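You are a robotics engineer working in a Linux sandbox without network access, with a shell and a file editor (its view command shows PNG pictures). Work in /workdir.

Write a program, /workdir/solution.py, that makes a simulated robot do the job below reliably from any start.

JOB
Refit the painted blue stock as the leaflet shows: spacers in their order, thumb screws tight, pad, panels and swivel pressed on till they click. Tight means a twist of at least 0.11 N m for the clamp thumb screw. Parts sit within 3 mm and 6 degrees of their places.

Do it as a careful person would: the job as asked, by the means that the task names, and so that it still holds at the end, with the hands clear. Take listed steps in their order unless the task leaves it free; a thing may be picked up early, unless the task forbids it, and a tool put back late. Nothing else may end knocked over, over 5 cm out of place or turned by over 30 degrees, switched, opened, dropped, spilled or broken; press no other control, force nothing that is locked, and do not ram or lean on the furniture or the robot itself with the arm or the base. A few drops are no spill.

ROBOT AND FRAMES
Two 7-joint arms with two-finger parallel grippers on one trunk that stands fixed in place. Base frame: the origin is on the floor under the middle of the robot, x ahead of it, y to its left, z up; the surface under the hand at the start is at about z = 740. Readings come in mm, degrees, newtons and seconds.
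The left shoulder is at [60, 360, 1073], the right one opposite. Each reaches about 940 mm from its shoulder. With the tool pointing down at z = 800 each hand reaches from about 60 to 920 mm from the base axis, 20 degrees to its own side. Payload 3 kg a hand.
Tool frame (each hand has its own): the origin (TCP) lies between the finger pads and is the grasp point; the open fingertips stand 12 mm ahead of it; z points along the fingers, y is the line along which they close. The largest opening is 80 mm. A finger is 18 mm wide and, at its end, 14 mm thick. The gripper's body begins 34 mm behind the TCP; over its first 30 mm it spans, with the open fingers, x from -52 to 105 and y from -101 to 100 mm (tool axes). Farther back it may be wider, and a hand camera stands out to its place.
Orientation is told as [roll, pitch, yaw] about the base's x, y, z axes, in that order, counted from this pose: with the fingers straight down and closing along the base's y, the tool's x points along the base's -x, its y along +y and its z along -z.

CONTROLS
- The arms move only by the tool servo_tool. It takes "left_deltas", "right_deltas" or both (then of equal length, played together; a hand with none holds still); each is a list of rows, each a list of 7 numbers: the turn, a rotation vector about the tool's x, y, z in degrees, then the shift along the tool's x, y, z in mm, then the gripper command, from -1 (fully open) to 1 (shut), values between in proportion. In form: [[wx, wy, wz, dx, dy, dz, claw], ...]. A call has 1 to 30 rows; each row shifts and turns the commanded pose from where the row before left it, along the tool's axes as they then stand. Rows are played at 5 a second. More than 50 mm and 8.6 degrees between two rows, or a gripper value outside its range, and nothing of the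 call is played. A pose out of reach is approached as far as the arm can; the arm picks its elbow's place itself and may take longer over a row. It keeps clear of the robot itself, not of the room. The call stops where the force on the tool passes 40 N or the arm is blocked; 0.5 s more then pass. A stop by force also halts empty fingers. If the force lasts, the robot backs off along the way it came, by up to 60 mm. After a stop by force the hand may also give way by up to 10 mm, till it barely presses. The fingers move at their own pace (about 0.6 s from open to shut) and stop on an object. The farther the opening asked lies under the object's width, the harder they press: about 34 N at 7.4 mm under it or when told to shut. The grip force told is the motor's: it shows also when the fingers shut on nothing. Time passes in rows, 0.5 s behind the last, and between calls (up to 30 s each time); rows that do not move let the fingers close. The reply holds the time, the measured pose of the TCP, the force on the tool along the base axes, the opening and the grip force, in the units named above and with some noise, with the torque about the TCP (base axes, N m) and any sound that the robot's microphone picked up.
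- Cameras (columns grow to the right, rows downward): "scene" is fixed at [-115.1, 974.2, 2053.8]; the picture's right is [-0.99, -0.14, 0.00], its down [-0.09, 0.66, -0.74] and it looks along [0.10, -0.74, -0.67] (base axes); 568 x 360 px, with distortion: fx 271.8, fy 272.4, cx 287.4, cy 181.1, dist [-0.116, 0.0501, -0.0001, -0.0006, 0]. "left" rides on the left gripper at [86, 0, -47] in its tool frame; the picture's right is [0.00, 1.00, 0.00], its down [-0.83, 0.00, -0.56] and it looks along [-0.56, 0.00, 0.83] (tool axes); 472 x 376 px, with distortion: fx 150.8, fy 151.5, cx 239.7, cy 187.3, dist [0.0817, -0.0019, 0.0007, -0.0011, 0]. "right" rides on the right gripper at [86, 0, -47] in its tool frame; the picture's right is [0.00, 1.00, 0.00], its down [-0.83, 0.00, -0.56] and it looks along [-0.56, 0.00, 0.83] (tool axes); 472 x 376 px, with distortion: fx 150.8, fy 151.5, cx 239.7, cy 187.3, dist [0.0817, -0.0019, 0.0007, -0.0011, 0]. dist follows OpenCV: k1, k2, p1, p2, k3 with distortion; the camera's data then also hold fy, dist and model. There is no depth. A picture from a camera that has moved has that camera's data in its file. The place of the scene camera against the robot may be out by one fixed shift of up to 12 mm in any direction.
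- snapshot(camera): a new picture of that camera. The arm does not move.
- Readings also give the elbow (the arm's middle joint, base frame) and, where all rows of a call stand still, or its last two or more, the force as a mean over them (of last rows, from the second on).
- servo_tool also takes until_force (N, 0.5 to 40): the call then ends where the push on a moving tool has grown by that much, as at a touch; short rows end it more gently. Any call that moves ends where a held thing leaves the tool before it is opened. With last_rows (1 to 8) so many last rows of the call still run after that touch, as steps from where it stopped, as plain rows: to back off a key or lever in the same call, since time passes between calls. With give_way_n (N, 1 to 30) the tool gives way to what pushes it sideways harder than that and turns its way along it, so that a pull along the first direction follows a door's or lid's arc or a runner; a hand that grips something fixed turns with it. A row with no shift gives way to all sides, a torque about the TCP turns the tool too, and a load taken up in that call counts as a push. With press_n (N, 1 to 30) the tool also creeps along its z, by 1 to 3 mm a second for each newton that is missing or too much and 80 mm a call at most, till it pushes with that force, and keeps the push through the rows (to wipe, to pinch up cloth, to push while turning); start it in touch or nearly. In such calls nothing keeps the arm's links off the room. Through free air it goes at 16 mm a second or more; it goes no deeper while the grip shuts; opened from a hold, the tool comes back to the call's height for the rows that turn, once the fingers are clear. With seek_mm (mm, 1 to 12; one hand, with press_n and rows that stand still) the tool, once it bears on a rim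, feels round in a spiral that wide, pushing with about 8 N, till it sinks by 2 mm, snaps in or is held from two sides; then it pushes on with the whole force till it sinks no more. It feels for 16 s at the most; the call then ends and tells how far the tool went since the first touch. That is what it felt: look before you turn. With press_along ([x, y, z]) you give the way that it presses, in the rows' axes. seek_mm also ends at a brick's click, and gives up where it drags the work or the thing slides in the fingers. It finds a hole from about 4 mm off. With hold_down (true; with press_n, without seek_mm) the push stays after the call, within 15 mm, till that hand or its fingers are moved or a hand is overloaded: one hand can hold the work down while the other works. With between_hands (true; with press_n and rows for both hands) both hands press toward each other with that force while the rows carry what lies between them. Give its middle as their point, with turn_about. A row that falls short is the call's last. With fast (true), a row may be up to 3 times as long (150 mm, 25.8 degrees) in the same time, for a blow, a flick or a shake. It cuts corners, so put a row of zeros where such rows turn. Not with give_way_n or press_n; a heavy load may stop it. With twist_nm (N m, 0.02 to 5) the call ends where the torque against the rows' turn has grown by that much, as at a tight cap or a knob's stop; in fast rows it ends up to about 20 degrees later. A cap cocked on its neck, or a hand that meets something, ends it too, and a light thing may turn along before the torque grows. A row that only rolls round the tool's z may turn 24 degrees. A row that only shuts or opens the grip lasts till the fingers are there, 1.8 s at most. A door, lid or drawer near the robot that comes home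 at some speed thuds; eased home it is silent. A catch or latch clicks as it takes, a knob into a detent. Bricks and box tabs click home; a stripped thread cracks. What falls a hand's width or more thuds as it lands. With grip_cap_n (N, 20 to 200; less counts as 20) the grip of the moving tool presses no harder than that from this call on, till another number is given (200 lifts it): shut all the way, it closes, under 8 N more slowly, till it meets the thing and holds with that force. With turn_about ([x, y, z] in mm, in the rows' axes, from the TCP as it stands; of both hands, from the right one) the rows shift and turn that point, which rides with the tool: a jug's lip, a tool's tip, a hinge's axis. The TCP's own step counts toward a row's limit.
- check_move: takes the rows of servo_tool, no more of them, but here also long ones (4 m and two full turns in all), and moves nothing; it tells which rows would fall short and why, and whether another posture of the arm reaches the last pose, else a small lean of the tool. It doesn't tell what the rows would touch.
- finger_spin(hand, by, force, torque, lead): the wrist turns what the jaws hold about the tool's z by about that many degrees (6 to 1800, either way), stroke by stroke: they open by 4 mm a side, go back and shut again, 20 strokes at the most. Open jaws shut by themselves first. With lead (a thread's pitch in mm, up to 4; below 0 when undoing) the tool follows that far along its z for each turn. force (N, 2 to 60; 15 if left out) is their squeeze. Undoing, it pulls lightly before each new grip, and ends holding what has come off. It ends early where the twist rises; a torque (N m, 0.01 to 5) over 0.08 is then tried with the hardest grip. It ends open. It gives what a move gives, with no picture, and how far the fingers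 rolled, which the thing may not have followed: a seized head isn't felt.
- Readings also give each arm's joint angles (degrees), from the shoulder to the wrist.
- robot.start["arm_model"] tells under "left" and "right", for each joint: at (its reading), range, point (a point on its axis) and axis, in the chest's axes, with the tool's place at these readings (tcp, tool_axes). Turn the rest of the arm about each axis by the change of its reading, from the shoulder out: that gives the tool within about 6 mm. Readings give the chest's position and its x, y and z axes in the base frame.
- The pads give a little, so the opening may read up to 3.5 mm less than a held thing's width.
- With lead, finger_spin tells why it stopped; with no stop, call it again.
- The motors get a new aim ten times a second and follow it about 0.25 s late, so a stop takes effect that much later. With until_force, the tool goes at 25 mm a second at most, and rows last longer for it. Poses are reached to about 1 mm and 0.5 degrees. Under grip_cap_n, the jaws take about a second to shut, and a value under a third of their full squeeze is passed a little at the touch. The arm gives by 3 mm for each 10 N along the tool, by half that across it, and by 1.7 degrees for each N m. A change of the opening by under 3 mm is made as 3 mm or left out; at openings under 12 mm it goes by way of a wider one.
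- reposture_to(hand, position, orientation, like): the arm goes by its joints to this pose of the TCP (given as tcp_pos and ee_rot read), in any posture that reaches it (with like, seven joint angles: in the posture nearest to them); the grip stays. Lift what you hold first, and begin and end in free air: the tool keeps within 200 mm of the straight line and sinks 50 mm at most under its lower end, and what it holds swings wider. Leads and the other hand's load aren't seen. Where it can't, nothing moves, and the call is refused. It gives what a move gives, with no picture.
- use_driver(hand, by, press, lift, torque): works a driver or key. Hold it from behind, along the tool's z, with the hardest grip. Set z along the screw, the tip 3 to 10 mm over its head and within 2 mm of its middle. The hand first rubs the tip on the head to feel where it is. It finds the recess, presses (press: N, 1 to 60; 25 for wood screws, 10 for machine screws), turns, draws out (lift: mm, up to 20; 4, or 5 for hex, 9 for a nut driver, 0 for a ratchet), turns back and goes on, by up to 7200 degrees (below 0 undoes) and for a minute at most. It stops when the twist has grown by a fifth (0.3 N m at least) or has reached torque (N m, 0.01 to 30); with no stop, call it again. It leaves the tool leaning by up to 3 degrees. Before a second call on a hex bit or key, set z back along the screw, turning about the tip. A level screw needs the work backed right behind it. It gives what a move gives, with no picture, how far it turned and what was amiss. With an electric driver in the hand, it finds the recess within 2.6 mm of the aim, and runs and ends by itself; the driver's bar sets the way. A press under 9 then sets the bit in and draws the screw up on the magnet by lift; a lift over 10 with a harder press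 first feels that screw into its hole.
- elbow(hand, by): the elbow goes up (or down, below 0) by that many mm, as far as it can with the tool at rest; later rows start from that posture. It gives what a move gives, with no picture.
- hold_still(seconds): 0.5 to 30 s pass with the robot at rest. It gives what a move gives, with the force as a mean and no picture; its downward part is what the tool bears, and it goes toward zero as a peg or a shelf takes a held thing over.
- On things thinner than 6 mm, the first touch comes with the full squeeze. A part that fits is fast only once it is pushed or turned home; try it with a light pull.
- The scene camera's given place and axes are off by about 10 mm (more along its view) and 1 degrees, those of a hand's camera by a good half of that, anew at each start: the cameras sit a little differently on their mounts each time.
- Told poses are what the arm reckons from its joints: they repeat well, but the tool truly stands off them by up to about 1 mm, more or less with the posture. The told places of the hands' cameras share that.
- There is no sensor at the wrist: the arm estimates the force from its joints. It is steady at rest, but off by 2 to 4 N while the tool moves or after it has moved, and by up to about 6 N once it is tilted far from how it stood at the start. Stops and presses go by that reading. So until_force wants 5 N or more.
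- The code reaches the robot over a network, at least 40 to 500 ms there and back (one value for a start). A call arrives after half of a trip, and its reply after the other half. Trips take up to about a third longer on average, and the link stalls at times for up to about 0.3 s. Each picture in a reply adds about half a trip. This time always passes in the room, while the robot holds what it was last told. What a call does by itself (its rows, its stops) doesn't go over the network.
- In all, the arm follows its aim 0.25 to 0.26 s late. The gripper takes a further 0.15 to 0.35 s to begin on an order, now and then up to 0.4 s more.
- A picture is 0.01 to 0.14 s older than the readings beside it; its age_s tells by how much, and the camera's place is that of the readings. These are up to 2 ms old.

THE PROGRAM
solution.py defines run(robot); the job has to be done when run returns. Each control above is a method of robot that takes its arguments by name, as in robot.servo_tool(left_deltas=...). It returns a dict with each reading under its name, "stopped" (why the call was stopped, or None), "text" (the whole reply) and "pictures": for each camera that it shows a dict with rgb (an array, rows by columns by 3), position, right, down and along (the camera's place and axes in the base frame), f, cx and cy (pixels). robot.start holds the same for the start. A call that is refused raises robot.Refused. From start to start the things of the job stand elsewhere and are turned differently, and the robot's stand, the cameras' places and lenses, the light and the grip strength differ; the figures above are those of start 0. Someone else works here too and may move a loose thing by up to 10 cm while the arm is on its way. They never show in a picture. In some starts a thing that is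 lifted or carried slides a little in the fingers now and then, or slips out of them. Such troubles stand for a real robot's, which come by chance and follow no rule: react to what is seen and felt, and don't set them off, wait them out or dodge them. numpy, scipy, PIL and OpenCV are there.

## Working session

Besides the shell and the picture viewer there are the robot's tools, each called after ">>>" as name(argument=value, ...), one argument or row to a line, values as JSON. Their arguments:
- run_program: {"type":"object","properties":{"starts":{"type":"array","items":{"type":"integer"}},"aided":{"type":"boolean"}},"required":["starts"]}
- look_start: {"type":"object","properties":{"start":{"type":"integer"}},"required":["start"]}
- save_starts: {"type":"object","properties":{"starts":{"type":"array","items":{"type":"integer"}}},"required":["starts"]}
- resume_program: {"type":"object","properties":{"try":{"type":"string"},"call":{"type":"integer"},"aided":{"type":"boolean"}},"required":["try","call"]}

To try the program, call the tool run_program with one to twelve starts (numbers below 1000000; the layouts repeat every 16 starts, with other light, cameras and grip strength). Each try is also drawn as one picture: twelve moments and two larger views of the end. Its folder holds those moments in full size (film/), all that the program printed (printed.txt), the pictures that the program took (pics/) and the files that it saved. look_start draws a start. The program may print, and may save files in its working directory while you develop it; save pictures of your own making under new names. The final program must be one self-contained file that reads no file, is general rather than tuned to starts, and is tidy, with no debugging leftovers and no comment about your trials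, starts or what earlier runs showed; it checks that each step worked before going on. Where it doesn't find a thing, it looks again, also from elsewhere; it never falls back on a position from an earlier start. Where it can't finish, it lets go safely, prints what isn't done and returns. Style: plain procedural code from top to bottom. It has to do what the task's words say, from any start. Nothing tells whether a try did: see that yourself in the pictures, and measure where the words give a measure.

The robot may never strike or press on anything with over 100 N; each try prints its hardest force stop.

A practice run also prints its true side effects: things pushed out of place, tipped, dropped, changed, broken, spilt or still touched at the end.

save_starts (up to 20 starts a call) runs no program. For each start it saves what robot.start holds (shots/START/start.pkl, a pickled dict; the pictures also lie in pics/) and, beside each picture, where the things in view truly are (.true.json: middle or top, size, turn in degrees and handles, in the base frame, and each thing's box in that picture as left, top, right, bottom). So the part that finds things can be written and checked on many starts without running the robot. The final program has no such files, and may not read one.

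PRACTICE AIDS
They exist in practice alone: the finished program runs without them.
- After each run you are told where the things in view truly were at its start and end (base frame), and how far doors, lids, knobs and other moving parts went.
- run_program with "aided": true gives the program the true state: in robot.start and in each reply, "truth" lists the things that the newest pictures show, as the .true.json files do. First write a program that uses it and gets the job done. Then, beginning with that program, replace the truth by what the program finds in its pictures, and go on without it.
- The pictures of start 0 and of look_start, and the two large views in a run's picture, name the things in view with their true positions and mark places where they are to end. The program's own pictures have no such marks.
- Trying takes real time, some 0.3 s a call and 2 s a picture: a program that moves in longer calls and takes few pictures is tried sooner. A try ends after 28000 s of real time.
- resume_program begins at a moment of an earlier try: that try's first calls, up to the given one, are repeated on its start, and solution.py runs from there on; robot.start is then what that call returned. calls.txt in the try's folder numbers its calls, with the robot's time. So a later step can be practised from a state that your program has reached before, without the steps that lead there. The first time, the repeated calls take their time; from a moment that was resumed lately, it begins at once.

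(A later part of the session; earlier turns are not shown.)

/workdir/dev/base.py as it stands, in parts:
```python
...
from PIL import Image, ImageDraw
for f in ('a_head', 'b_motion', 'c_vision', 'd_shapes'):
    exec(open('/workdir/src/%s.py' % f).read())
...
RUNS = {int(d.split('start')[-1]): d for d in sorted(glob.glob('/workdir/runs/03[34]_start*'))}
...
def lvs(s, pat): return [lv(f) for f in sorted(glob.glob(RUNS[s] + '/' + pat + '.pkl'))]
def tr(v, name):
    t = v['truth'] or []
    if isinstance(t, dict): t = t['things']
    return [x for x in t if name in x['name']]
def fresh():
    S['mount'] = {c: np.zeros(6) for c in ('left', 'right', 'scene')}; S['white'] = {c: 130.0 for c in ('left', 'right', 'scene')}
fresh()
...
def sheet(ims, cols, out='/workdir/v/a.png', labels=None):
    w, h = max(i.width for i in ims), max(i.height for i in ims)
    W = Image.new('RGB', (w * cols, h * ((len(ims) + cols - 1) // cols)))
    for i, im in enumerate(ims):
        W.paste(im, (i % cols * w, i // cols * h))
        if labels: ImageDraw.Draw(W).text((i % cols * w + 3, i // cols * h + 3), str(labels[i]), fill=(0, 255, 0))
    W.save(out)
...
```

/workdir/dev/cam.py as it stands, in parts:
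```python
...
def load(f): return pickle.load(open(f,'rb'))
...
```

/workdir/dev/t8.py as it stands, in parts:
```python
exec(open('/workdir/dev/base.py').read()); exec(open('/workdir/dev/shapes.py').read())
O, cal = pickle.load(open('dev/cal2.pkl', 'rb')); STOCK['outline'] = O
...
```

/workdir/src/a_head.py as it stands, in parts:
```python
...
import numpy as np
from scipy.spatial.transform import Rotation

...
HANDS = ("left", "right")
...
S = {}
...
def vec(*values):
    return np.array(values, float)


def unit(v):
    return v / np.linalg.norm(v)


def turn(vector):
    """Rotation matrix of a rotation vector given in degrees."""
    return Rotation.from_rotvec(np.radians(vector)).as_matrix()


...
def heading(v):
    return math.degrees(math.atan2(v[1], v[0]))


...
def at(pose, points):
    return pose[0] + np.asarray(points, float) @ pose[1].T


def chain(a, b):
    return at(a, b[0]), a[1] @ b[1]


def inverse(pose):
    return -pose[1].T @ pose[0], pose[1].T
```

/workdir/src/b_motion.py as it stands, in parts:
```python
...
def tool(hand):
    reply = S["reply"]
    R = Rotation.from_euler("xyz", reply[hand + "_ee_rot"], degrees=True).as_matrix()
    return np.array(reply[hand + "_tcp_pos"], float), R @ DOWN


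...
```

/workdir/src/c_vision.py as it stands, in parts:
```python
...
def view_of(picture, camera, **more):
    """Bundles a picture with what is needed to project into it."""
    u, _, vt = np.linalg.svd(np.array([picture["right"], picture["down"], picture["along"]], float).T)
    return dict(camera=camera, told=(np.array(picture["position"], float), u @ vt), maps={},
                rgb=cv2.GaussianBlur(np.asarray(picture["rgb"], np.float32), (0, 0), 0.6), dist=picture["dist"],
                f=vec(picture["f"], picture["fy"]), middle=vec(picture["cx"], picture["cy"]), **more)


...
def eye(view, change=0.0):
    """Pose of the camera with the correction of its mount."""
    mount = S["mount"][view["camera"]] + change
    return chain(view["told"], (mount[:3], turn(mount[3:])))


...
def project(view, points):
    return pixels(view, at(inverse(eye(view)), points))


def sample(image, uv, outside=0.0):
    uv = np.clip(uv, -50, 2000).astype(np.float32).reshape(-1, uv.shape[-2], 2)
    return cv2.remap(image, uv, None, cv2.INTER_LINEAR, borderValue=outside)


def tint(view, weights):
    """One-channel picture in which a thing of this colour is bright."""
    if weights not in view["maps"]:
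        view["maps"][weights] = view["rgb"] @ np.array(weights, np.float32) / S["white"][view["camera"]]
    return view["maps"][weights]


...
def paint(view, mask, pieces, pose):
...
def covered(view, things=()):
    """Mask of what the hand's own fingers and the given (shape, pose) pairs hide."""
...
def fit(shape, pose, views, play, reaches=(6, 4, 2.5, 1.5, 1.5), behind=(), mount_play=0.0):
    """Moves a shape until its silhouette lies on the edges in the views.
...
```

```bash
cd /workdir; cat > src/d_shapes.py <<'E'


# ---------------------------------------------------------------- shapes
# A part's axes are those of the stock once the part is seated. Its "tint" weighs the colour channels,
# each taken against the beige of the board, so that the part comes out bright.

def box(x, y, z):
    return np.array([(a, b, c) for a in x for b in y for c in z], float)


def slab(length, width, radius, layers):
    """Convex body over a rounded rectangle; layers are pairs of height and inset."""
    arc = np.radians(np.linspace(0, 90, 5))
    return np.vstack([np.c_[sx * (length / 2 - radius + (radius - inset) * np.cos(arc)),
                            sy * (width / 2 - radius + (radius - inset) * np.sin(arc)), np.full(5, z)]
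                      for z, inset in layers for sx in (-1, 1) for sy in (-1, 1)])


def rod(start, end, radius):
    start, end = vec(*start), vec(*end)
    way = unit(end - start)
    across = unit(np.cross(way, X if abs(way[0]) < 0.7 else Y))
    ring = [radius * turn(way * angle) @ across for angle in range(0, 360, 24)]
    return np.vstack([start + ring, end + ring])


def prism(corners, low, high):
    return np.array([(x, y, z) for x, y in corners for z in (low, high)], float)


def shape_of(pieces, tint, contrast=0.15, **more):
    return dict(pieces=pieces, tint=tint, contrast=contrast, points=np.vstack(pieces), **more)


TABLE, BOARD, AXIS, TOP = 740.0, 752.0, 785.0, 804.0
COOL, DARK = (-1.05, 0.0, 0.85), (-1.05, 0.0, 0.42)
ON_EDGE = turn(90 * X)

OUTLINE = np.array([
    (68.4, -166.7), (-64.9, -166.9), (-64.8, -142.2), (-45.1, -138.8), (-45.1, -10.5), (-61.6, -6.9), (-60.3, 30.3),
    (-56.1, 33.7), (-25.2, 29.6), (-7.4, 40.7), (-4.9, 48.9), (-6.4, 64.9), (-12.5, 70.9), (-46.4, 85.1),
    (-67.3, 114.5), (-68.5, 166.6), (-36.2, 166.4), (-33.3, 137.7), (-6.3, 123.5), (56.1, 128.0), (61.7, 123.4),
    (59.1, 68.7), (47.5, 41.8)])
BUTT, COMB, ROD_TIPS, ROD_MIDDLE = -167.5, -45.7, -205.0, 1.8
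STOCK = shape_of(
    [prism(OUTLINE[list(corners)], -19, 19) for corners in
     ((0, 1, 2, 3), (0, 3, 4, 8, 9, 22), (4, 5, 6, 7, 8), (9, 10, 11, 12, 18, 19, 20, 21, 22), (12, 13, 14, 17, 18),
      (14, 15, 16, 17))] + [rod((ROD_MIDDLE + x, BUTT, 0), (ROD_MIDDLE + x, ROD_TIPS, 0), 3) for x in (-37.5, 37.5)],
    COOL, 0.25, outline=np.c_[OUTLINE, np.full(len(OUTLINE), 18.5)])

SPACER = [slab(134.2, 38.5, 15, ((-3.8, 0), (3.8, 0))) @ ON_EDGE]
PAD = [slab(133.8, 38.7, 14.5, ((-12.6, 3), (-8.6, 0), (12.6, 0))) @ ON_EDGE]
CHEEK = [np.vstack([box((x,), (-59.5, 59.5), (-z, z)) for x, z in ((16, 17.7), (0, 17.7), (-12.3, 11.5), (-14.5, 2))]),
         rod((16, -39, 0), (63.3, -39, 0), 3.9), rod((16, 39, 0), (63.3, 39, 0), 3.9)]
SCREW = [slab(25.6, 25.6, 12.8, ((-5.8, 0), (3.8, 0), (5.8, 2))),
         rod((0, 0, -6), (0, 0, -14), 6.2), rod((0, 0, -14), (0, 0, -30.8), 2.7)]
CARBON = [slab(31.3, 109.5, 7.2, ((-3.2, 0), (1, 0), (3.2, 3.5)))]
RUBBER = [slab(58, 38, 12, ((-5.5, 0), (0.5, 0), (5.5, 4.5)))]
SWIVEL = [rod((0, 0, 5), (0, 0, 7.2), 7), rod((0, -14.5, 25), (0, 14.5, 25), 1.9)]
SPACERS = ("white spacer", "grey spacer", "orange spacer")
SCREWS = ("first thumb screw", "second thumb screw")
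PARTS = {
    "white spacer": shape_of(SPACER, (-0.4, 0.0, 0.9), kind="plate", colour="white", width=8.0, home=(9, -407, 771.5)),
    "grey spacer": shape_of(SPACER, COOL, 0.1, kind="plate", colour="grey", width=8.0, home=(9, -302, 771.5)),
    "orange spacer": shape_of(SPACER, (1.05, -0.96, -0.25), kind="plate", colour="orange", width=8.0, home=(9, -354.5, 771.5)),
    "recoil pad": shape_of(PAD, DARK, kind="plate", colour="dark", width=26.0, home=(9, -460.5, 771.5)),
    "cheek rest": shape_of(CHEEK, COOL, kind="cheek", colour="blue", width=32.0),
    "carbon panel": shape_of(CARBON, DARK, kind="carbon", colour="dark", width=32.0),
    "rubber panel": shape_of(RUBBER, DARK, kind="rubber", colour="dark", width=58.0),
    SCREWS[0]: shape_of(SCREW, DARK, kind="screw", colour="dark", width=26.5),
    SCREWS[1]: shape_of(SCREW, DARK, kind="screw", colour="dark", width=26.5),
    "swivel": shape_of(SWIVEL, COOL, 0.1, kind="swivel", colour="grey", width=4.0, home=(-157, 202.5, 779.5))}

WORK_BOARD = box((-200, 108), (-502, 356), (TABLE, BOARD))
SWIVEL_BLOCK = box((-172, -142), (182, 337), (BOARD, 772))
FIXTURES = [SWIVEL_BLOCK, box((-72, -21), (266, 288), (BOARD, 764)), box((43, 64), (227, 328), (BOARD, 764)),
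            box((-111, -99), (-393, -291), (BOARD, 764))]
FIXTURES += [box((-36, 54), (y - 13, y + 13), (BOARD, 764)) for y in (-302, -354.5, -407)]
PEGS = [rod((x, y, BOARD), (x, y, 788), 7.5)
        for x, y in ((-70, 14), (-77, 152), (-53, 174), (34, 133), (70, 97), (73, -140))]
NEIGHBOUR = [box((14, 330), (376, 700), (TABLE, 753)), box((60, 330), (425, 700), (TABLE, 800)),
             box((200, 330), (385, 700), (TABLE, 920))]

GRIPPER_ROW = 335


def finger_pieces(jaws):
    """The fingers as the hand's camera sees them."""
    tip = box((-9, 9), (0, 14), (-12, 12.5))
    link = np.vstack([box((-10, 10), (0, 17), (-8,)), box((-16, 16), (0, 45), (-35,))])
    return [(piece + Y * jaws / 2) * vec(1, side, 1) for piece in (tip, link) for side in (-1, 1)]


def skin(x, y, z, spacing):
    """Points on the faces of a box."""
    grids = [np.linspace(low, high, math.ceil((high - low) / spacing) + 1) for low, high in (x, y, z)]
    points = box(*grids)
    return points[(np.isin(points[:, 0], x) | np.isin(points[:, 1], y) | np.isin(points[:, 2], z))]


FINGER = np.vstack([skin((-9, 9), (0, 14), (-3, 12.5), 4.7), skin((-10, 10), (0, 21), (-15, -9), 7),
                    skin((-13, 13), (0, 33), (-35, -25), 9)])
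HAND_BODY = np.vstack([skin((-31, 31), (-101, 101), (-70, -34), 10), skin((-54, -25), (-17, 17), (-80, -45), 10),
                       skin((31, 108), (-18, 18), (-83, -33), 10), skin((-45, 45), (-90, 50), (-230, -110), 25)])


def hand_points(jaws):
    finger = FINGER + Y * jaws / 2
    return np.vstack([finger, finger * vec(1, -1, 1), HAND_BODY - 1.5 * Z])
E
cat > src/e_scene.py <<'E'


# ---------------------------------------------------------------- finding things

CELL = 2.0
CORNER = vec(-330, -660)
CELLS = (640, 390)
TABLE_FRONT, TABLE_END = -238.0, -575.0
LEAFLET_SLOPE = 1.38


def bench(p, R=np.eye(3)):
    """Pose in the base frame of a pose in the bench frame."""
    return chain(S["bench"], (np.asarray(p, float), R))


def on_bench(points):
    return at(inverse(S["bench"]), points)


def grid(height):
    rows, columns = np.indices(CELLS)
    return np.dstack([CORNER[0] + CELL * columns, CORNER[1] + CELL * rows, np.full(CELLS, height)])


def floor_under(p):
    x, y, _ = on_bench(p)
    low, high = WORK_BOARD.min(0), WORK_BOARD.max(0)
    return BOARD if low[0] < x < high[0] and low[1] < y < high[1] else TABLE


def likeness(view, colour):
    """How much each pixel looks like this colour, from 0 to 1."""
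    if colour not in view["maps"]:
        red, green, blue = np.moveaxis(view["rgb"] / S["white"][view["camera"]], -1, 0)
        warmth = (red - blue) / (red + blue + 0.1)
        ramps = {"blue": [(-warmth - 0.15) / 0.15],
                 "dark": [(0.8 - red) / 0.2, (0.05 - warmth) / 0.08, (warmth + 0.45) / 0.1],
                 "grey": [(0.0 - warmth) / 0.06, (warmth + 0.4) / 0.1, (1.3 - red) / 0.2],
                 "white": [(blue - 1.05) / 0.2, (0.03 - warmth) / 0.05, (warmth + 0.3) / 0.1],
                 "orange": [((red - green) / (red + green + 0.1) - 0.17) / 0.08]}[colour]
        view["maps"][colour] = np.prod(np.clip(ramps, 0, 1), axis=0).astype(np.float32)
    return view["maps"][colour]


def footprint(pieces, R, cell, size):
    """Top view of convex pieces turned by R, on a square of cells round their origin."""
    mask = np.zeros((2 * size + 1, 2 * size + 1), np.uint8)
    for piece in pieces:
        hull = cv2.convexHull(((piece @ R.T)[:, :2] / cell + size).astype(np.float32))
        cv2.fillConvexPoly(mask, np.round(hull * 8).astype(np.int32), 1, shift=3)
    return mask


def match(image, pieces, turns, cell):
    """For each cell, the best agreement of the image with a footprint, and the index of its turn."""
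    size = int((np.linalg.norm(np.vstack(pieces), axis=1).max() + 16) / cell)
    scores = []
    for R in turns:
        inside = footprint(pieces, R, cell, size)
        distance = cv2.distanceTransform(1 - inside, cv2.DIST_L2, 3) * cell
        ring = (distance > 6) & (distance < 14)
        scores.append(cv2.filter2D(image, -1, (inside / inside.sum() - 0.8 * ring / ring.sum()).astype(np.float32),
                                   borderType=cv2.BORDER_CONSTANT))
    return np.max(scores, 0), np.argmax(scores, 0)


def spot_stock(views):
    """Rough pose of the stock from pictures of the whole table, and how well it matched."""
    rows, columns = np.indices((330, 230))
    plane = np.dstack([200 + 4.0 * columns, -660 + 4.0 * rows, np.full(rows.shape, TOP - 8)])
    yaws = np.arange(-30, 31, 5)
    best = (0.0, None)
    for view in views:
        uv = project(view, plane)
        blue = sample(likeness(view, "blue"), uv) * (sample(covered(view), uv, 1) == 0)
        score, which = match(blue, STOCK["pieces"][:-2], [turn(yaw * Z) for yaw in yaws], 4.0)
        cell = np.unravel_index(score.argmax(), score.shape)
        if score[cell] > best[0]:
            best = score[cell], (vec(*plane[cell][:2], AXIS), turn(yaws[which[cell]] * Z))
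    return best[1], best[0]


def board_colour(views):
    strip = box(np.arange(-195, -85, 5), np.arange(-490, 350, 5), (BOARD,))
    colours = []
    for view in views:
        uv = project(view, at(S["bench"], strip))
        colours.append(sample(view["rgb"], uv)[0][sample(covered(view), uv, 1)[0] == 0])
    return np.median(np.vstack(colours), axis=0)


def spot_leaflet(views):
    """For each row of the bench grid, where the foot of the leaning leaflet begins."""
    plane = grid(TABLE)
    front = np.full(CELLS[0], np.inf)
    for view in views:
        uv = project(view, at(S["bench"], plane))
        paper = (sample(likeness(view, "white"), uv) > 0.3) & (sample(covered(view, standing()), uv, 1) == 0)
        paper &= (plane[..., 0] > 118) & (abs(plane[..., 1]) < 330) & (abs(plane[..., 1] - on_bench(eye(view)[0])[1]) < 260)
        paper = cv2.morphologyEx(paper.astype(np.uint8), cv2.MORPH_OPEN, np.ones((3, 3), np.uint8))
        _, labels, stats, _ = cv2.connectedComponentsWithStats(paper)
        paper = (stats[labels, cv2.CC_STAT_AREA] > 400) & (labels > 0)
        front = np.minimum(front, np.where(paper, plane[..., 0], np.inf).min(1))
    return minimum_filter1d(front, 15)


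def standing(*left_out):
    """The stock, its pegs and all parts that lie somewhere, as (shape, pose) pairs."""
    parts = [(PARTS[name], pose) for name, pose in S["poses"].items() if name not in left_out]
    return [(STOCK, S["stock"]), (dict(pieces=PEGS), S["bench"]), *parts]


def resting_turns(kind):
    """Ways in which a part may lie: the turns to match from above, and the tilts to try with each."""
    if kind == "screw":
        return [np.eye(3)], [turn(yaw * Z) @ turn(80 * Y) for yaw in range(0, 360, 30)]
    tilts = {"cheek": [(0, 0, 0), (0, 0, 180)], "plate": [(0, 0, 0)], "swivel": [(0, 0, 0)],
             "carbon": [(a, b, 0) for a in (-10, 0, 10) for b in (-22, 0, 22)],
             "rubber": [(a, b, 0) for a in (-22, 0, 22) for b in (-18, 0, 18)]}[kind]
    return [turn(yaw * Z) for yaw in range(0, 180, 10)], [turn(vec(*tilt)) for tilt in tilts]


def candidates(name, views, count):
    """Likely poses of a part, from matching its footprint with each picture laid onto the bench."""
    shape = PARTS[name]
    turns, _ = resting_turns(shape["kind"])
    plane = grid(765.0)
    bare = (plane[..., 0] > TABLE_FRONT) & (plane[..., 1] > TABLE_END) & (plane[..., 0] < S["leaflet"][:, None] + 5)
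    bare &= (plane[..., 1] < 480) & ((plane[..., 1] < 415) | (plane[..., 0] < 50))
    found = []
    for view in views:
        camera = on_bench(eye(view)[0])
        uv = project(view, at(S["bench"], plane))
        steep = np.linalg.norm(plane - camera, axis=2) < 1.6 * (camera[2] - 765) + 40
        image = sample(likeness(view, shape["colour"]), uv) * (sample(covered(view, standing(name)), uv, 1) == 0)
        score, which = match((image * bare).astype(np.float32), shape["pieces"][:1], turns, CELL)
        for cell in np.argwhere((score > 0.3) & (score == cv2.dilate(score, np.ones((15, 15), np.uint8))) & steep):
            ray = plane[tuple(cell)] - camera
            height = floor_under(at(S["bench"], camera + ray)) + (19 if shape["kind"] in ("cheek", "plate") else 15)
            found.append((score[tuple(cell)], bench(camera + ray * (height - camera[2]) / ray[2], turns[which[tuple(cell)]])))
    poses = []
    for _, pose in sorted(found, key=lambda entry: -entry[0]):
        if all(np.linalg.norm(pose[0] - known[0]) > 15 for known in poses):
            poses.append(pose)
    return poses[:count]


def agreement(shape, pose, views, behind):
    """Share of the silhouette that has the part's colour, less what spills over round it."""
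    inside, around = [], []
    for view in views:
        mask = paint(view, np.zeros(view["rgb"].shape[:2], np.uint8), shape["pieces"][:1], pose)
        whole = paint(view, mask.copy(), shape["pieces"][1:], pose)
        free, colour = covered(view, behind) == 0, likeness(view, shape["colour"])
        ring = cv2.dilate(whole, np.ones((9, 9), np.uint8)) > cv2.dilate(whole, np.ones((5, 5), np.uint8))
        inside.append(colour[free & (mask > 0)])
        around.append(colour[free & ring])
    inside, around = np.concatenate(inside), np.concatenate(around)
    return inside.mean() - 0.7 * around.mean() if min(len(inside), len(around)) > 20 else 0.0


def best_fit(name, guesses, views):
    """Fits a part from each guess. Returns the best pose and its score."""
    shape, behind = PARTS[name], standing(name)
    play = vec(6, 6, 5, 15, 15, 15) if "home" not in shape else vec(6, 6, 1, 0.7, 0.7, 5)
    near = sorted(views, key=lambda view: np.linalg.norm(eye(view)[0] - guesses[0][0]))[:3]
    rough = [fit(shape, guess, near, play, (7, 5, 4, 2.5), behind) for guess in guesses]
    rough.sort(key=lambda result: -result[1])
    fine = [fit(shape, pose, near, play, (3, 2, 1.5), behind) for pose, _ in rough[:3]]
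    return max(((pose, support * agreement(shape, pose, near, behind)) for pose, support in fine), key=lambda r: r[1])


def recognise(name, views, count=3):
    """The best pose for a part anywhere in these pictures, and its score."""
    tilts = resting_turns(PARTS[name]["kind"])[1]
    results = [best_fit(name, [(p, R @ tilt) for tilt in tilts], views) for p, R in candidates(name, views, count)]
    return max(results, key=lambda result: result[1], default=(None, 0.0))
E
sed -i 's/from scipy.spatial.transform import Rotation/from scipy.ndimage import minimum_filter1d\nfrom scipy.spatial.transform import Rotation/' src/a_head.py
python - <<'E'
s=open('/workdir/src/c_vision.py').read()
s=s.replace('view["rgb"] @ np.array(weights, np.float32) / S["white"][view["camera"]]','view["rgb"] @ (weights / S["white"][view["camera"]]).astype(np.float32)')
open('/workdir/src/c_vision.py','w').write(s)
s=open('/workdir/dev/base.py').read()
s=s.replace("'d_shapes')","'d_shapes', 'e_scene')").replace("{c: 130.0 for","{c: vec(136, 125, 110) for")
s+='''
CAL = pickle.load(open('/workdir/dev/cal2.pkl', 'rb'))[1]
def setup(s):
    fresh()
    for h in HANDS: S['mount'][h] = CAL[s, h][0]
    S['stock'] = CAL[s, 'left'][1]
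    S['bench'] = (S['stock'][0] * vec(1, 1, 0), turn(heading(S['stock'][1][:, 0]) * Z))
    for h in HANDS: S['white'][h] = board_colour(lvs(s, 'over_%s*' % h))
    S['poses'] = {n: bench(p['home'], turn(90 * Z) if n == 'swivel' else np.eye(3)) for n, p in PARTS.items() if 'home' in p}
'''
open('/workdir/dev/base.py','w').write(s)
E
cat > dev/t9.py <<'E'
exec(open('/workdir/dev/base.py').read())
ims = []
for s in sorted(RUNS):
    fresh(); st = pickle.load(open(RUNS[s] + '/start.pkl', 'rb')); S['reply'] = st
    vs = [view_of(st['pictures'][c], c, **({} if c == 'scene' else dict(tool=tool(c), jaws=80))) for c in ('scene', 'left', 'right')]
    out = []
    for v in vs:
        pose, sc = spot_stock([v]); out.append('%.2f %s' % (sc, (pose[0] - CAL[s, 'left'][1][0])[:2].round()))
    setup(s); t0 = time.time()
    vs = lvs(s, 'over_*') + lvs(s, 'cal_*[t][46]')
    S['leaflet'] = spot_leaflet(vs)
    T = {}
    for v in vs + lvs(s, 'screw*') :
        for n in ('cheek', 'carbon', 'rubber', 'screw'):
            for t in tr(v, n): T.setdefault(n, []).append(np.array(t['centre']))
    for n in ('cheek rest', 'carbon panel', 'rubber panel', *SCREWS):
        pose, sc = recognise(n, vs)
        if pose is None: out.append(n[:6] + ' NONE'); continue
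        S['poses'][n] = pose; P = PARTS[n]['points']
        c = at(pose, (P.min(0) + P.max(0)) / 2)
        out.append('%s %.2f e%.0f' % (n[:6], sc, min(np.linalg.norm((c - t)[:2]) for t in T[PARTS[n]['kind']])))
    pose, sc = recognise(SCREWS[0], vs) if False else (None, 0)
    S['poses']['x'] = S['poses'][SCREWS[1]]; PARTS['x'] = PARTS[SCREWS[1]]
    fp = [recognise(SCREWS[1], vs)[1]]
    print(s, ' | '.join(out), 'false %.2f' % fp[0], 'leaf', S['leaflet'][[180, 330, 430]], '%.1fs' % (time.time() - t0))
    if len(ims) < 16:
        v = lvs(s, 'over_left1')[0]; ims += [Image.fromarray(v['raw']), Image.fromarray((np.dstack([likeness(v, c) for c in ('white', 'dark', 'blue')]) * 255).astype(np.uint8))] if s % 3 == 1 else []
sheet(ims[:8], 4)
E
python dev/t9.py
```

```text
1 0.70 [-9. 51.] | 0.96 [-13.  -5.] | 0.61 [ 3. -9.] | cheek  0.46 e2 | carbon 0.74 e1 | rubber 0.68 e1 | first  0.44 e1 | second 0.17 e307 false 0.04 leaf [176. 144. 200.] 27.9s
2 0.81 [-30.   9.] | 0.96 [  6. -11.] | 0.61 [ 14. -23.] | cheek  0.62 e2 | carbon 0.53 e1 | rubber 0.72 e3 | first  0.59 e1 | second 0.21 e219 false 0.53 leaf [ inf 212. 204.] 28.0s
3 0.60 [ -90. -179.] | 0.71 [ 6. -7.] | 0.65 [  6. -11.] | cheek  0.34 e48 | carbon 0.40 e4 | rubber 0.73 e1 | first  0.60 e1 | second 0.42 e2 false 0.17 leaf [188. 168. 378.] 26.8s
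4 0.60 [ -8. -45.] | 0.95 [-0.  3.] | 0.58 [  4. -17.] | cheek  0.59 e3 | carbon 0.49 e1 | rubber 0.10 e260 | first  0.62 e1 | second 0.16 e291 false 0.06 leaf [192. 172. 328.] 25.4s
6 0.58 [ 7. 11.] | 0.85 [-1. -1.] | 0.71 [ 3. -5.] | cheek  0.28 e48 | carbon 0.52 e1 | rubber 0.13 e210 | first  0.61 e2 | second 0.03 e132 false 0.06 leaf [282. 228. 288.] 24.8s
7 0.51 [  32. -120.] | 0.81 [4. 0.] | 0.67 [ 4. -4.] | cheek  0.58 e1 | carbon 0.63 e2 | rubber 0.64 e1 | first  0.66 e2 | second 0.37 e12 false 0.22 leaf [ inf 158. 150.] 26.7s
8 0.79 [-15. -13.] | 0.93 [-3. -5.] | 0.69 [ -3. -21.] | cheek  0.52 e1 | carbon 0.69 e0 | rubber 0.12 e89 | first  0.50 e1 | second 0.25 e58 false 0.23 leaf [348. 186. 226.] 28.0s
9 0.80 [-17.   6.] | 0.74 [3. 2.] | 0.76 [-9.  2.] | cheek  0.15 e41 | carbon 0.48 e4 | rubber 0.48 e3 | first  0.22 e18 | second 0.15 e369 false 0.45 leaf [180. 198. 378.] 25.5s
10 0.57 [ 29. -40.] | 0.95 [-3.  4.] | 0.68 [-7.  8.] | cheek  0.58 e2 | carbon 0.67 e2 | rubber 0.75 e1 | first  0.72 e1 | second 0.16 e273 false 0.08 leaf [162. 172.  inf] 22.7s
11 0.20 [199. -23.] | 0.89 [-1.  5.] | 0.86 [-5. -7.] | cheek  0.48 e2 | carbon 0.45 e1 | rubber 0.56 e2 | first  0.64 e2 | second 0.59 e2 false 0.08 leaf [282. 208. 274.] 27.0s
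12 0.62 [  2. -44.] | 0.89 [ -2. -12.] | 0.69 [-6. -8.] | cheek  0.62 e1 | carbon 0.43 e1 | rubber 0.67 e1 | first  0.61 e1 | second 0.57 e1 false 0.15 leaf [184. 200.  inf] 27.0s
13 0.58 [-62.  10.] | 0.85 [-2.  2.] | 0.67 [ -2. -18.] | cheek  0.49 e5 | carbon 0.63 e1 | rubber 0.75 e1 | first  0.62 e1 | second 0.60 e2 false 0.14 leaf [210. 198.  inf] 27.2s
14 0.55 [ -4. -40.] | 0.84 [  0. -16.] | 0.70 [ 0. -8.] | cheek  0.68 e2 | carbon 0.50 e1 | rubber 0.76 e1 | first  0.68 e1 | second 0.16 e234 false 0.03 leaf [182. 174. 346.] 27.1s
15 0.59 [21. 40.] | 0.94 [-7. -0.] | 0.86 [ 1. -4.] | cheek  0.36 e1 | carbon 0.41 e2 | rubber 0.73 e1 | first  0.56 e1 | second 0.32 e1 false 0.08 leaf [216. 180. 310.] 28.7s
```

View /workdir/v/a.png

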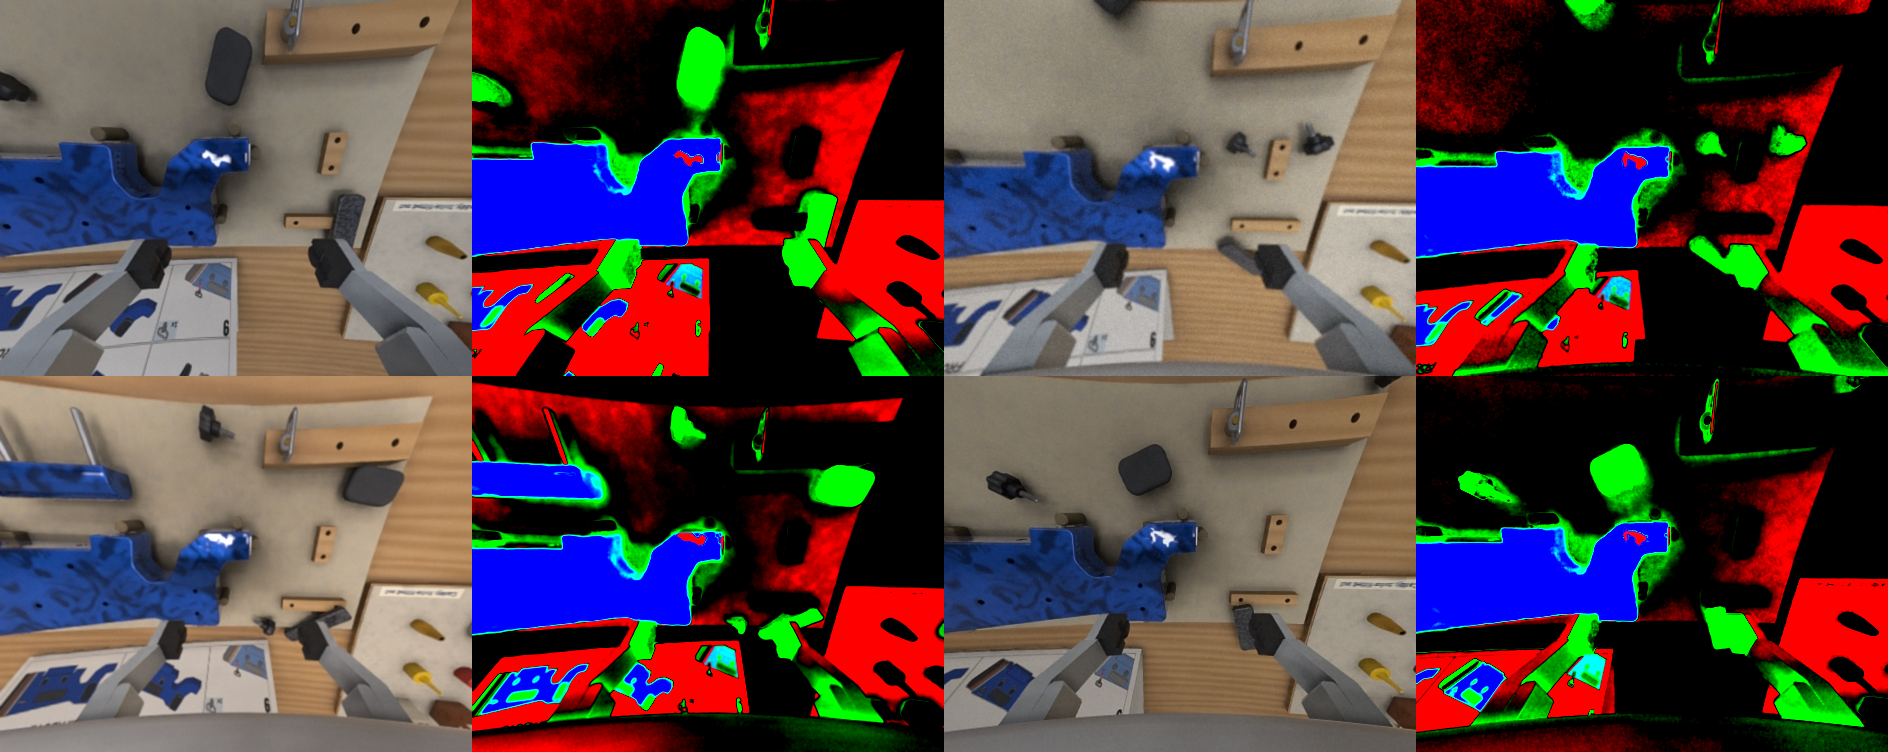

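```bash
cd /workdir; ls; ls src dev; cat mk.sh last.sh; cat src/a_head.py src/b_motion.py
```

```text
crop.py
dev
last.sh
mk.sh
mont.py
pics
runs
shots
show_truth.py
solution.py
src
start0
v
dev:
ba.py
ba5L.pkl
base.py
cal.pkl
cal2.pkl
cam.py
collect.py
dbg.py
e1.py
e10.py
e11.py
e12.py
e13.py
e14.py
e15.py
e2.py
e3.py
e4.py
e5.py
e6.py
e7.py
e8.py
e9.py
inst.pkl
lay.py
lib0.py
lib1.py
lib1q.py
lib2.py
orth.py
par_carbon.pkl
par_cheek.pkl
par_orange.pkl
par_pad.pkl
par_rubber.pkl
par_screw.pkl
par_swivel.pkl
pv.py
shapes.py
t1.py
t2.py
t3.py
t4.py
t5.py
t6.py
t7.py
t8.py
t9.py
top.pkl

src:
a_head.py
b_motion.py
c_vision.py
d_shapes.py
e_scene.py
#!/bin/sh
cat "$@" > /workdir/solution.py
#!/bin/sh
cut -c1-${1:-260} $(ls -d /workdir/runs/*/ | tail -1)printed.txt
"""Refits the blue butt stock: spacers, pad, cheek rest, thumb screws, panels and swivel.

Lengths are in mm. A pose is a pair (position, rotation matrix). The bench frame has the axes of
the stock, its origin under the middle of the work board and its heights counted from the floor.
"""
import math

import cv2
import numpy as np
from scipy.ndimage import minimum_filter1d
from scipy.spatial.transform import Rotation

X, Y, Z = np.eye(3)
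DOWN = np.diag([-1.0, 1.0, -1.0])
HANDS = ("left", "right")
SIDE = {"left": 1.0, "right": -1.0}
S = {}


class Trouble(Exception):
    """A step did not work; it may be tried again."""


# ---------------------------------------------------------------- geometry

def vec(*values):
    return np.array(values, float)


def unit(v):
    return v / np.linalg.norm(v)


def turn(vector):
    """Rotation matrix of a rotation vector given in degrees."""
    return Rotation.from_rotvec(np.radians(vector)).as_matrix()


def angle_of(R):
    return np.degrees(Rotation.from_matrix(R).as_rotvec())


def heading(v):
    return math.degrees(math.atan2(v[1], v[0]))


def wrap(angle):
    return (angle + 180.0) % 360.0 - 180.0


def upright(yaw=0.0, roll=0.0, pitch=0.0):
    """Tool pointing down with this yaw, then leant about the x and the y axis."""
    return turn(vec(roll, pitch, 0)) @ turn(yaw * Z) @ DOWN


def lean_and_yaw(R):
    """Splits a tool rotation into a lean (rotation vector) and a yaw."""
    axis = np.cross(-Z, R[:, 2])
    size = np.linalg.norm(axis)
    lean = axis / max(size, 1e-9) * math.degrees(math.atan2(size, -R[2, 2]))
    return lean, heading((turn(-lean) @ R @ DOWN)[:, 0])


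def at(pose, points):
    return pose[0] + np.asarray(points, float) @ pose[1].T


def chain(a, b):
    return at(a, b[0]), a[1] @ b[1]


def inverse(pose):
    return -pose[1].T @ pose[0], pose[1].T


# ---------------------------------------------------------------- moving the arms

WRIST_RANGE = (-195.0, 105.0)
STIFFNESS = 2.2


def call(name, **arguments):
    S["reply"] = getattr(S["robot"], name)(**arguments)
    return S["reply"]


def tool(hand):
    reply = S["reply"]
    R = Rotation.from_euler("xyz", reply[hand + "_ee_rot"], degrees=True).as_matrix()
    return np.array(reply[hand + "_tcp_pos"], float), R @ DOWN


def force(hand):
    return np.array(S["reply"][hand + "_ft_force"], float)


def opening(hand):
    return S["reply"][hand + "_grip_width"]


def other(hand):
    return HANDS[hand == "left"]


def take_pose_as_aim(hand):
    S["command"][hand] = S["aim"][hand] = tool(hand)


def row(hand, spin=(0, 0, 0), shift=(0, 0, 0)):
    return [*map(float, spin), *map(float, shift), float(np.clip(1 - S["jaws"][hand] / 40, -1, 1))]


def rows_between(hand, start, end, step, spin=8.0):
    whole = angle_of(start[1].T @ end[1])
    count = max(1, math.ceil(max(np.linalg.norm(end[0] - start[0]) / step, np.linalg.norm(whole) / spin)))
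    shift = (end[0] - start[0]) / count
    return [row(hand, whole / count, (start[1] @ turn(whole * i / count)).T @ shift) for i in range(count)]


def move(hand, p, R=None, jaws=None, step=45.0, guard=None, rest=0, via=()):
    """Moves along straight lines; with guard it ends at a touch. Returns whether it was stopped."""
    start = S["command"][hand]
    p = np.asarray(p, float)
    R = S["aim"][hand][1] if R is None else R
    if jaws is not None:
        S["jaws"][hand] = jaws
    poses = [start, *via, (p, R)]
    rows = [r for a, b in zip(poses, poses[1:]) for r in rows_between(hand, a, b, step)] + [row(hand)] * rest
    extra = {"until_force": guard} if guard else {}
    for first in range(0, len(rows), 30):
        stopped = call("servo_tool", **{hand + "_deltas": rows[first:first + 30]}, **extra)["stopped"]
        if stopped:
            break
    now = tool(hand)
    if stopped:
        way = p - start[0]
        gentle = guard and "changed by" in stopped and not via and np.linalg.norm(angle_of(start[1].T @ R)) < 1.5
        reached = start[0] + way * ((now[0] - start[0]) @ way) / max(way @ way, 1e-9)
        S["command"][hand] = (reached, R) if gentle else now
        S["aim"][hand] = (S["command"][hand][0], R if gentle else now[1])
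        return True
    miss, twist = now[0] - p, angle_of(R.T @ now[1])
    far = np.linalg.norm(miss) > 1.5 or np.linalg.norm(twist) > 1.5
    share = 1.0 if far else 0.5
    S["command"][hand] = (p + share * miss, R @ turn(share * twist))
    S["aim"][hand] = (p, R)
    return False


def shift(hand, by, **options):
    return move(hand, S["aim"][hand][0] + by, **options)


def settle(hand, p, R=None, **options):
    """Moves, then corrects the small miss that is left. Returns whether it was stopped."""
    stopped = move(hand, p, R, **options)
    for _ in range(4):
        now = tool(hand)
        twist = np.linalg.norm(angle_of(S["aim"][hand][1].T @ now[1]))
        if stopped or (np.abs(now[0] - p).max() < 0.45 and twist < 0.35):
            break
        stopped = move(hand, p, guard=options.get("guard"))
    return stopped


def feel(hand, by, limit=5.0, step=1.5):
    """Creeps on until a touch. Returns how far the tool went."""
    start = tool(hand)[0]
    shift(hand, by, step=step, guard=limit)
    return (tool(hand)[0] - start) @ unit(by)


def press(hand, way, newtons, **options):
    """Pushes along way with this force. Returns whether a click was heard."""
    R = S["aim"][hand][1]
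    reply = call("servo_tool", **{hand + "_deltas": [row(hand)] * 3}, press_n=newtons,
                 press_along=[float(v) for v in R.T @ way], **options)
    S["aim"][hand] = (tool(hand)[0], R)
    S["command"][hand] = (tool(hand)[0] + way * newtons / STIFFNESS, R)
    return clicked(reply)


def clicked(reply):
    return any(line.startswith("heard") and ("snap" in line or "click" in line) for line in reply["text"].split("\n"))


def grip(hand, jaws):
    S["jaws"][hand] = jaws
    call("servo_tool", **{hand + "_deltas": [row(hand)]})
    return opening(hand)


def wrist_angle(hand, pose, yaw):
    """Rough reading of the last joint for a pose whose yaw is counted without wrapping."""
    wrist = at(pose, vec(0, 0, -215))
    return SIDE[hand] * (yaw - heading(wrist - vec(60, 360 * SIDE[hand], 0)))


def unwrapped_yaw(hand, pose, near):
    yaw = lean_and_yaw(pose[1])[1]
    return min((yaw - 360, yaw, yaw + 360), key=lambda y: abs(wrist_angle(hand, pose, y) - near))


def wrist_allows(hand, pose):
    angle = wrist_angle(hand, pose, unwrapped_yaw(hand, pose, np.mean(WRIST_RANGE)))
    return WRIST_RANGE[0] <= angle <= WRIST_RANGE[1]


def route(hand, end, height):
    """Poses that lead up, across at this height with the wrist turning its free way, and over the end."""
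    start = S["command"][hand]
    yaw0 = unwrapped_yaw(hand, start, S["reply"][hand + "_joint angles"][6])
    yaw1 = unwrapped_yaw(hand, end, np.mean(WRIST_RANGE))
    lean0, lean1 = lean_and_yaw(start[1])[0], lean_and_yaw(end[1])[0]
    p0, p1 = (vec(p[0], p[1], max(p[2], height)) for p in (start[0], end[0]))
    count = max(1, math.ceil(abs(yaw1 - yaw0) / 40))
    poses = [(p0, start[1])] if p0[2] > start[0][2] + 1 else []
    for share in np.arange(1, count + 1) / count:
        lean = lean0 + share * (lean1 - lean0)
        poses.append((p0 + share * (p1 - p0), upright(yaw0 + share * (yaw1 - yaw0), *lean[:2])))
    return poses


def reachable(hand, poses, height=900.0):
    poses = [S["command"][hand], *route(hand, poses[0], height), *poses]
    rows = [r for a, b in zip(poses, poses[1:]) for r in rows_between(hand, a, b, 250.0, 45.0)]
    return S["robot"].check_move(**{hand + "_deltas": rows[:30]})["text"].startswith("every row")


def travel(hand, p, R, jaws=None, height=900.0):
    """Goes to a pose by way of the free air over the bench."""
    p = np.asarray(p, float)
    for _ in range(2):
        if move(hand, p, R, jaws, via=route(hand, (p, R), height)):
            raise Trouble("the %s arm was stopped on its way" % hand)
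        if np.linalg.norm(tool(hand)[0] - p) < 4 and np.linalg.norm(angle_of(R.T @ tool(hand)[1])) < 3:
            return
        height = min(height, tool(hand)[0][2], p[2])
    raise Trouble("the %s arm does not reach" % hand)
```

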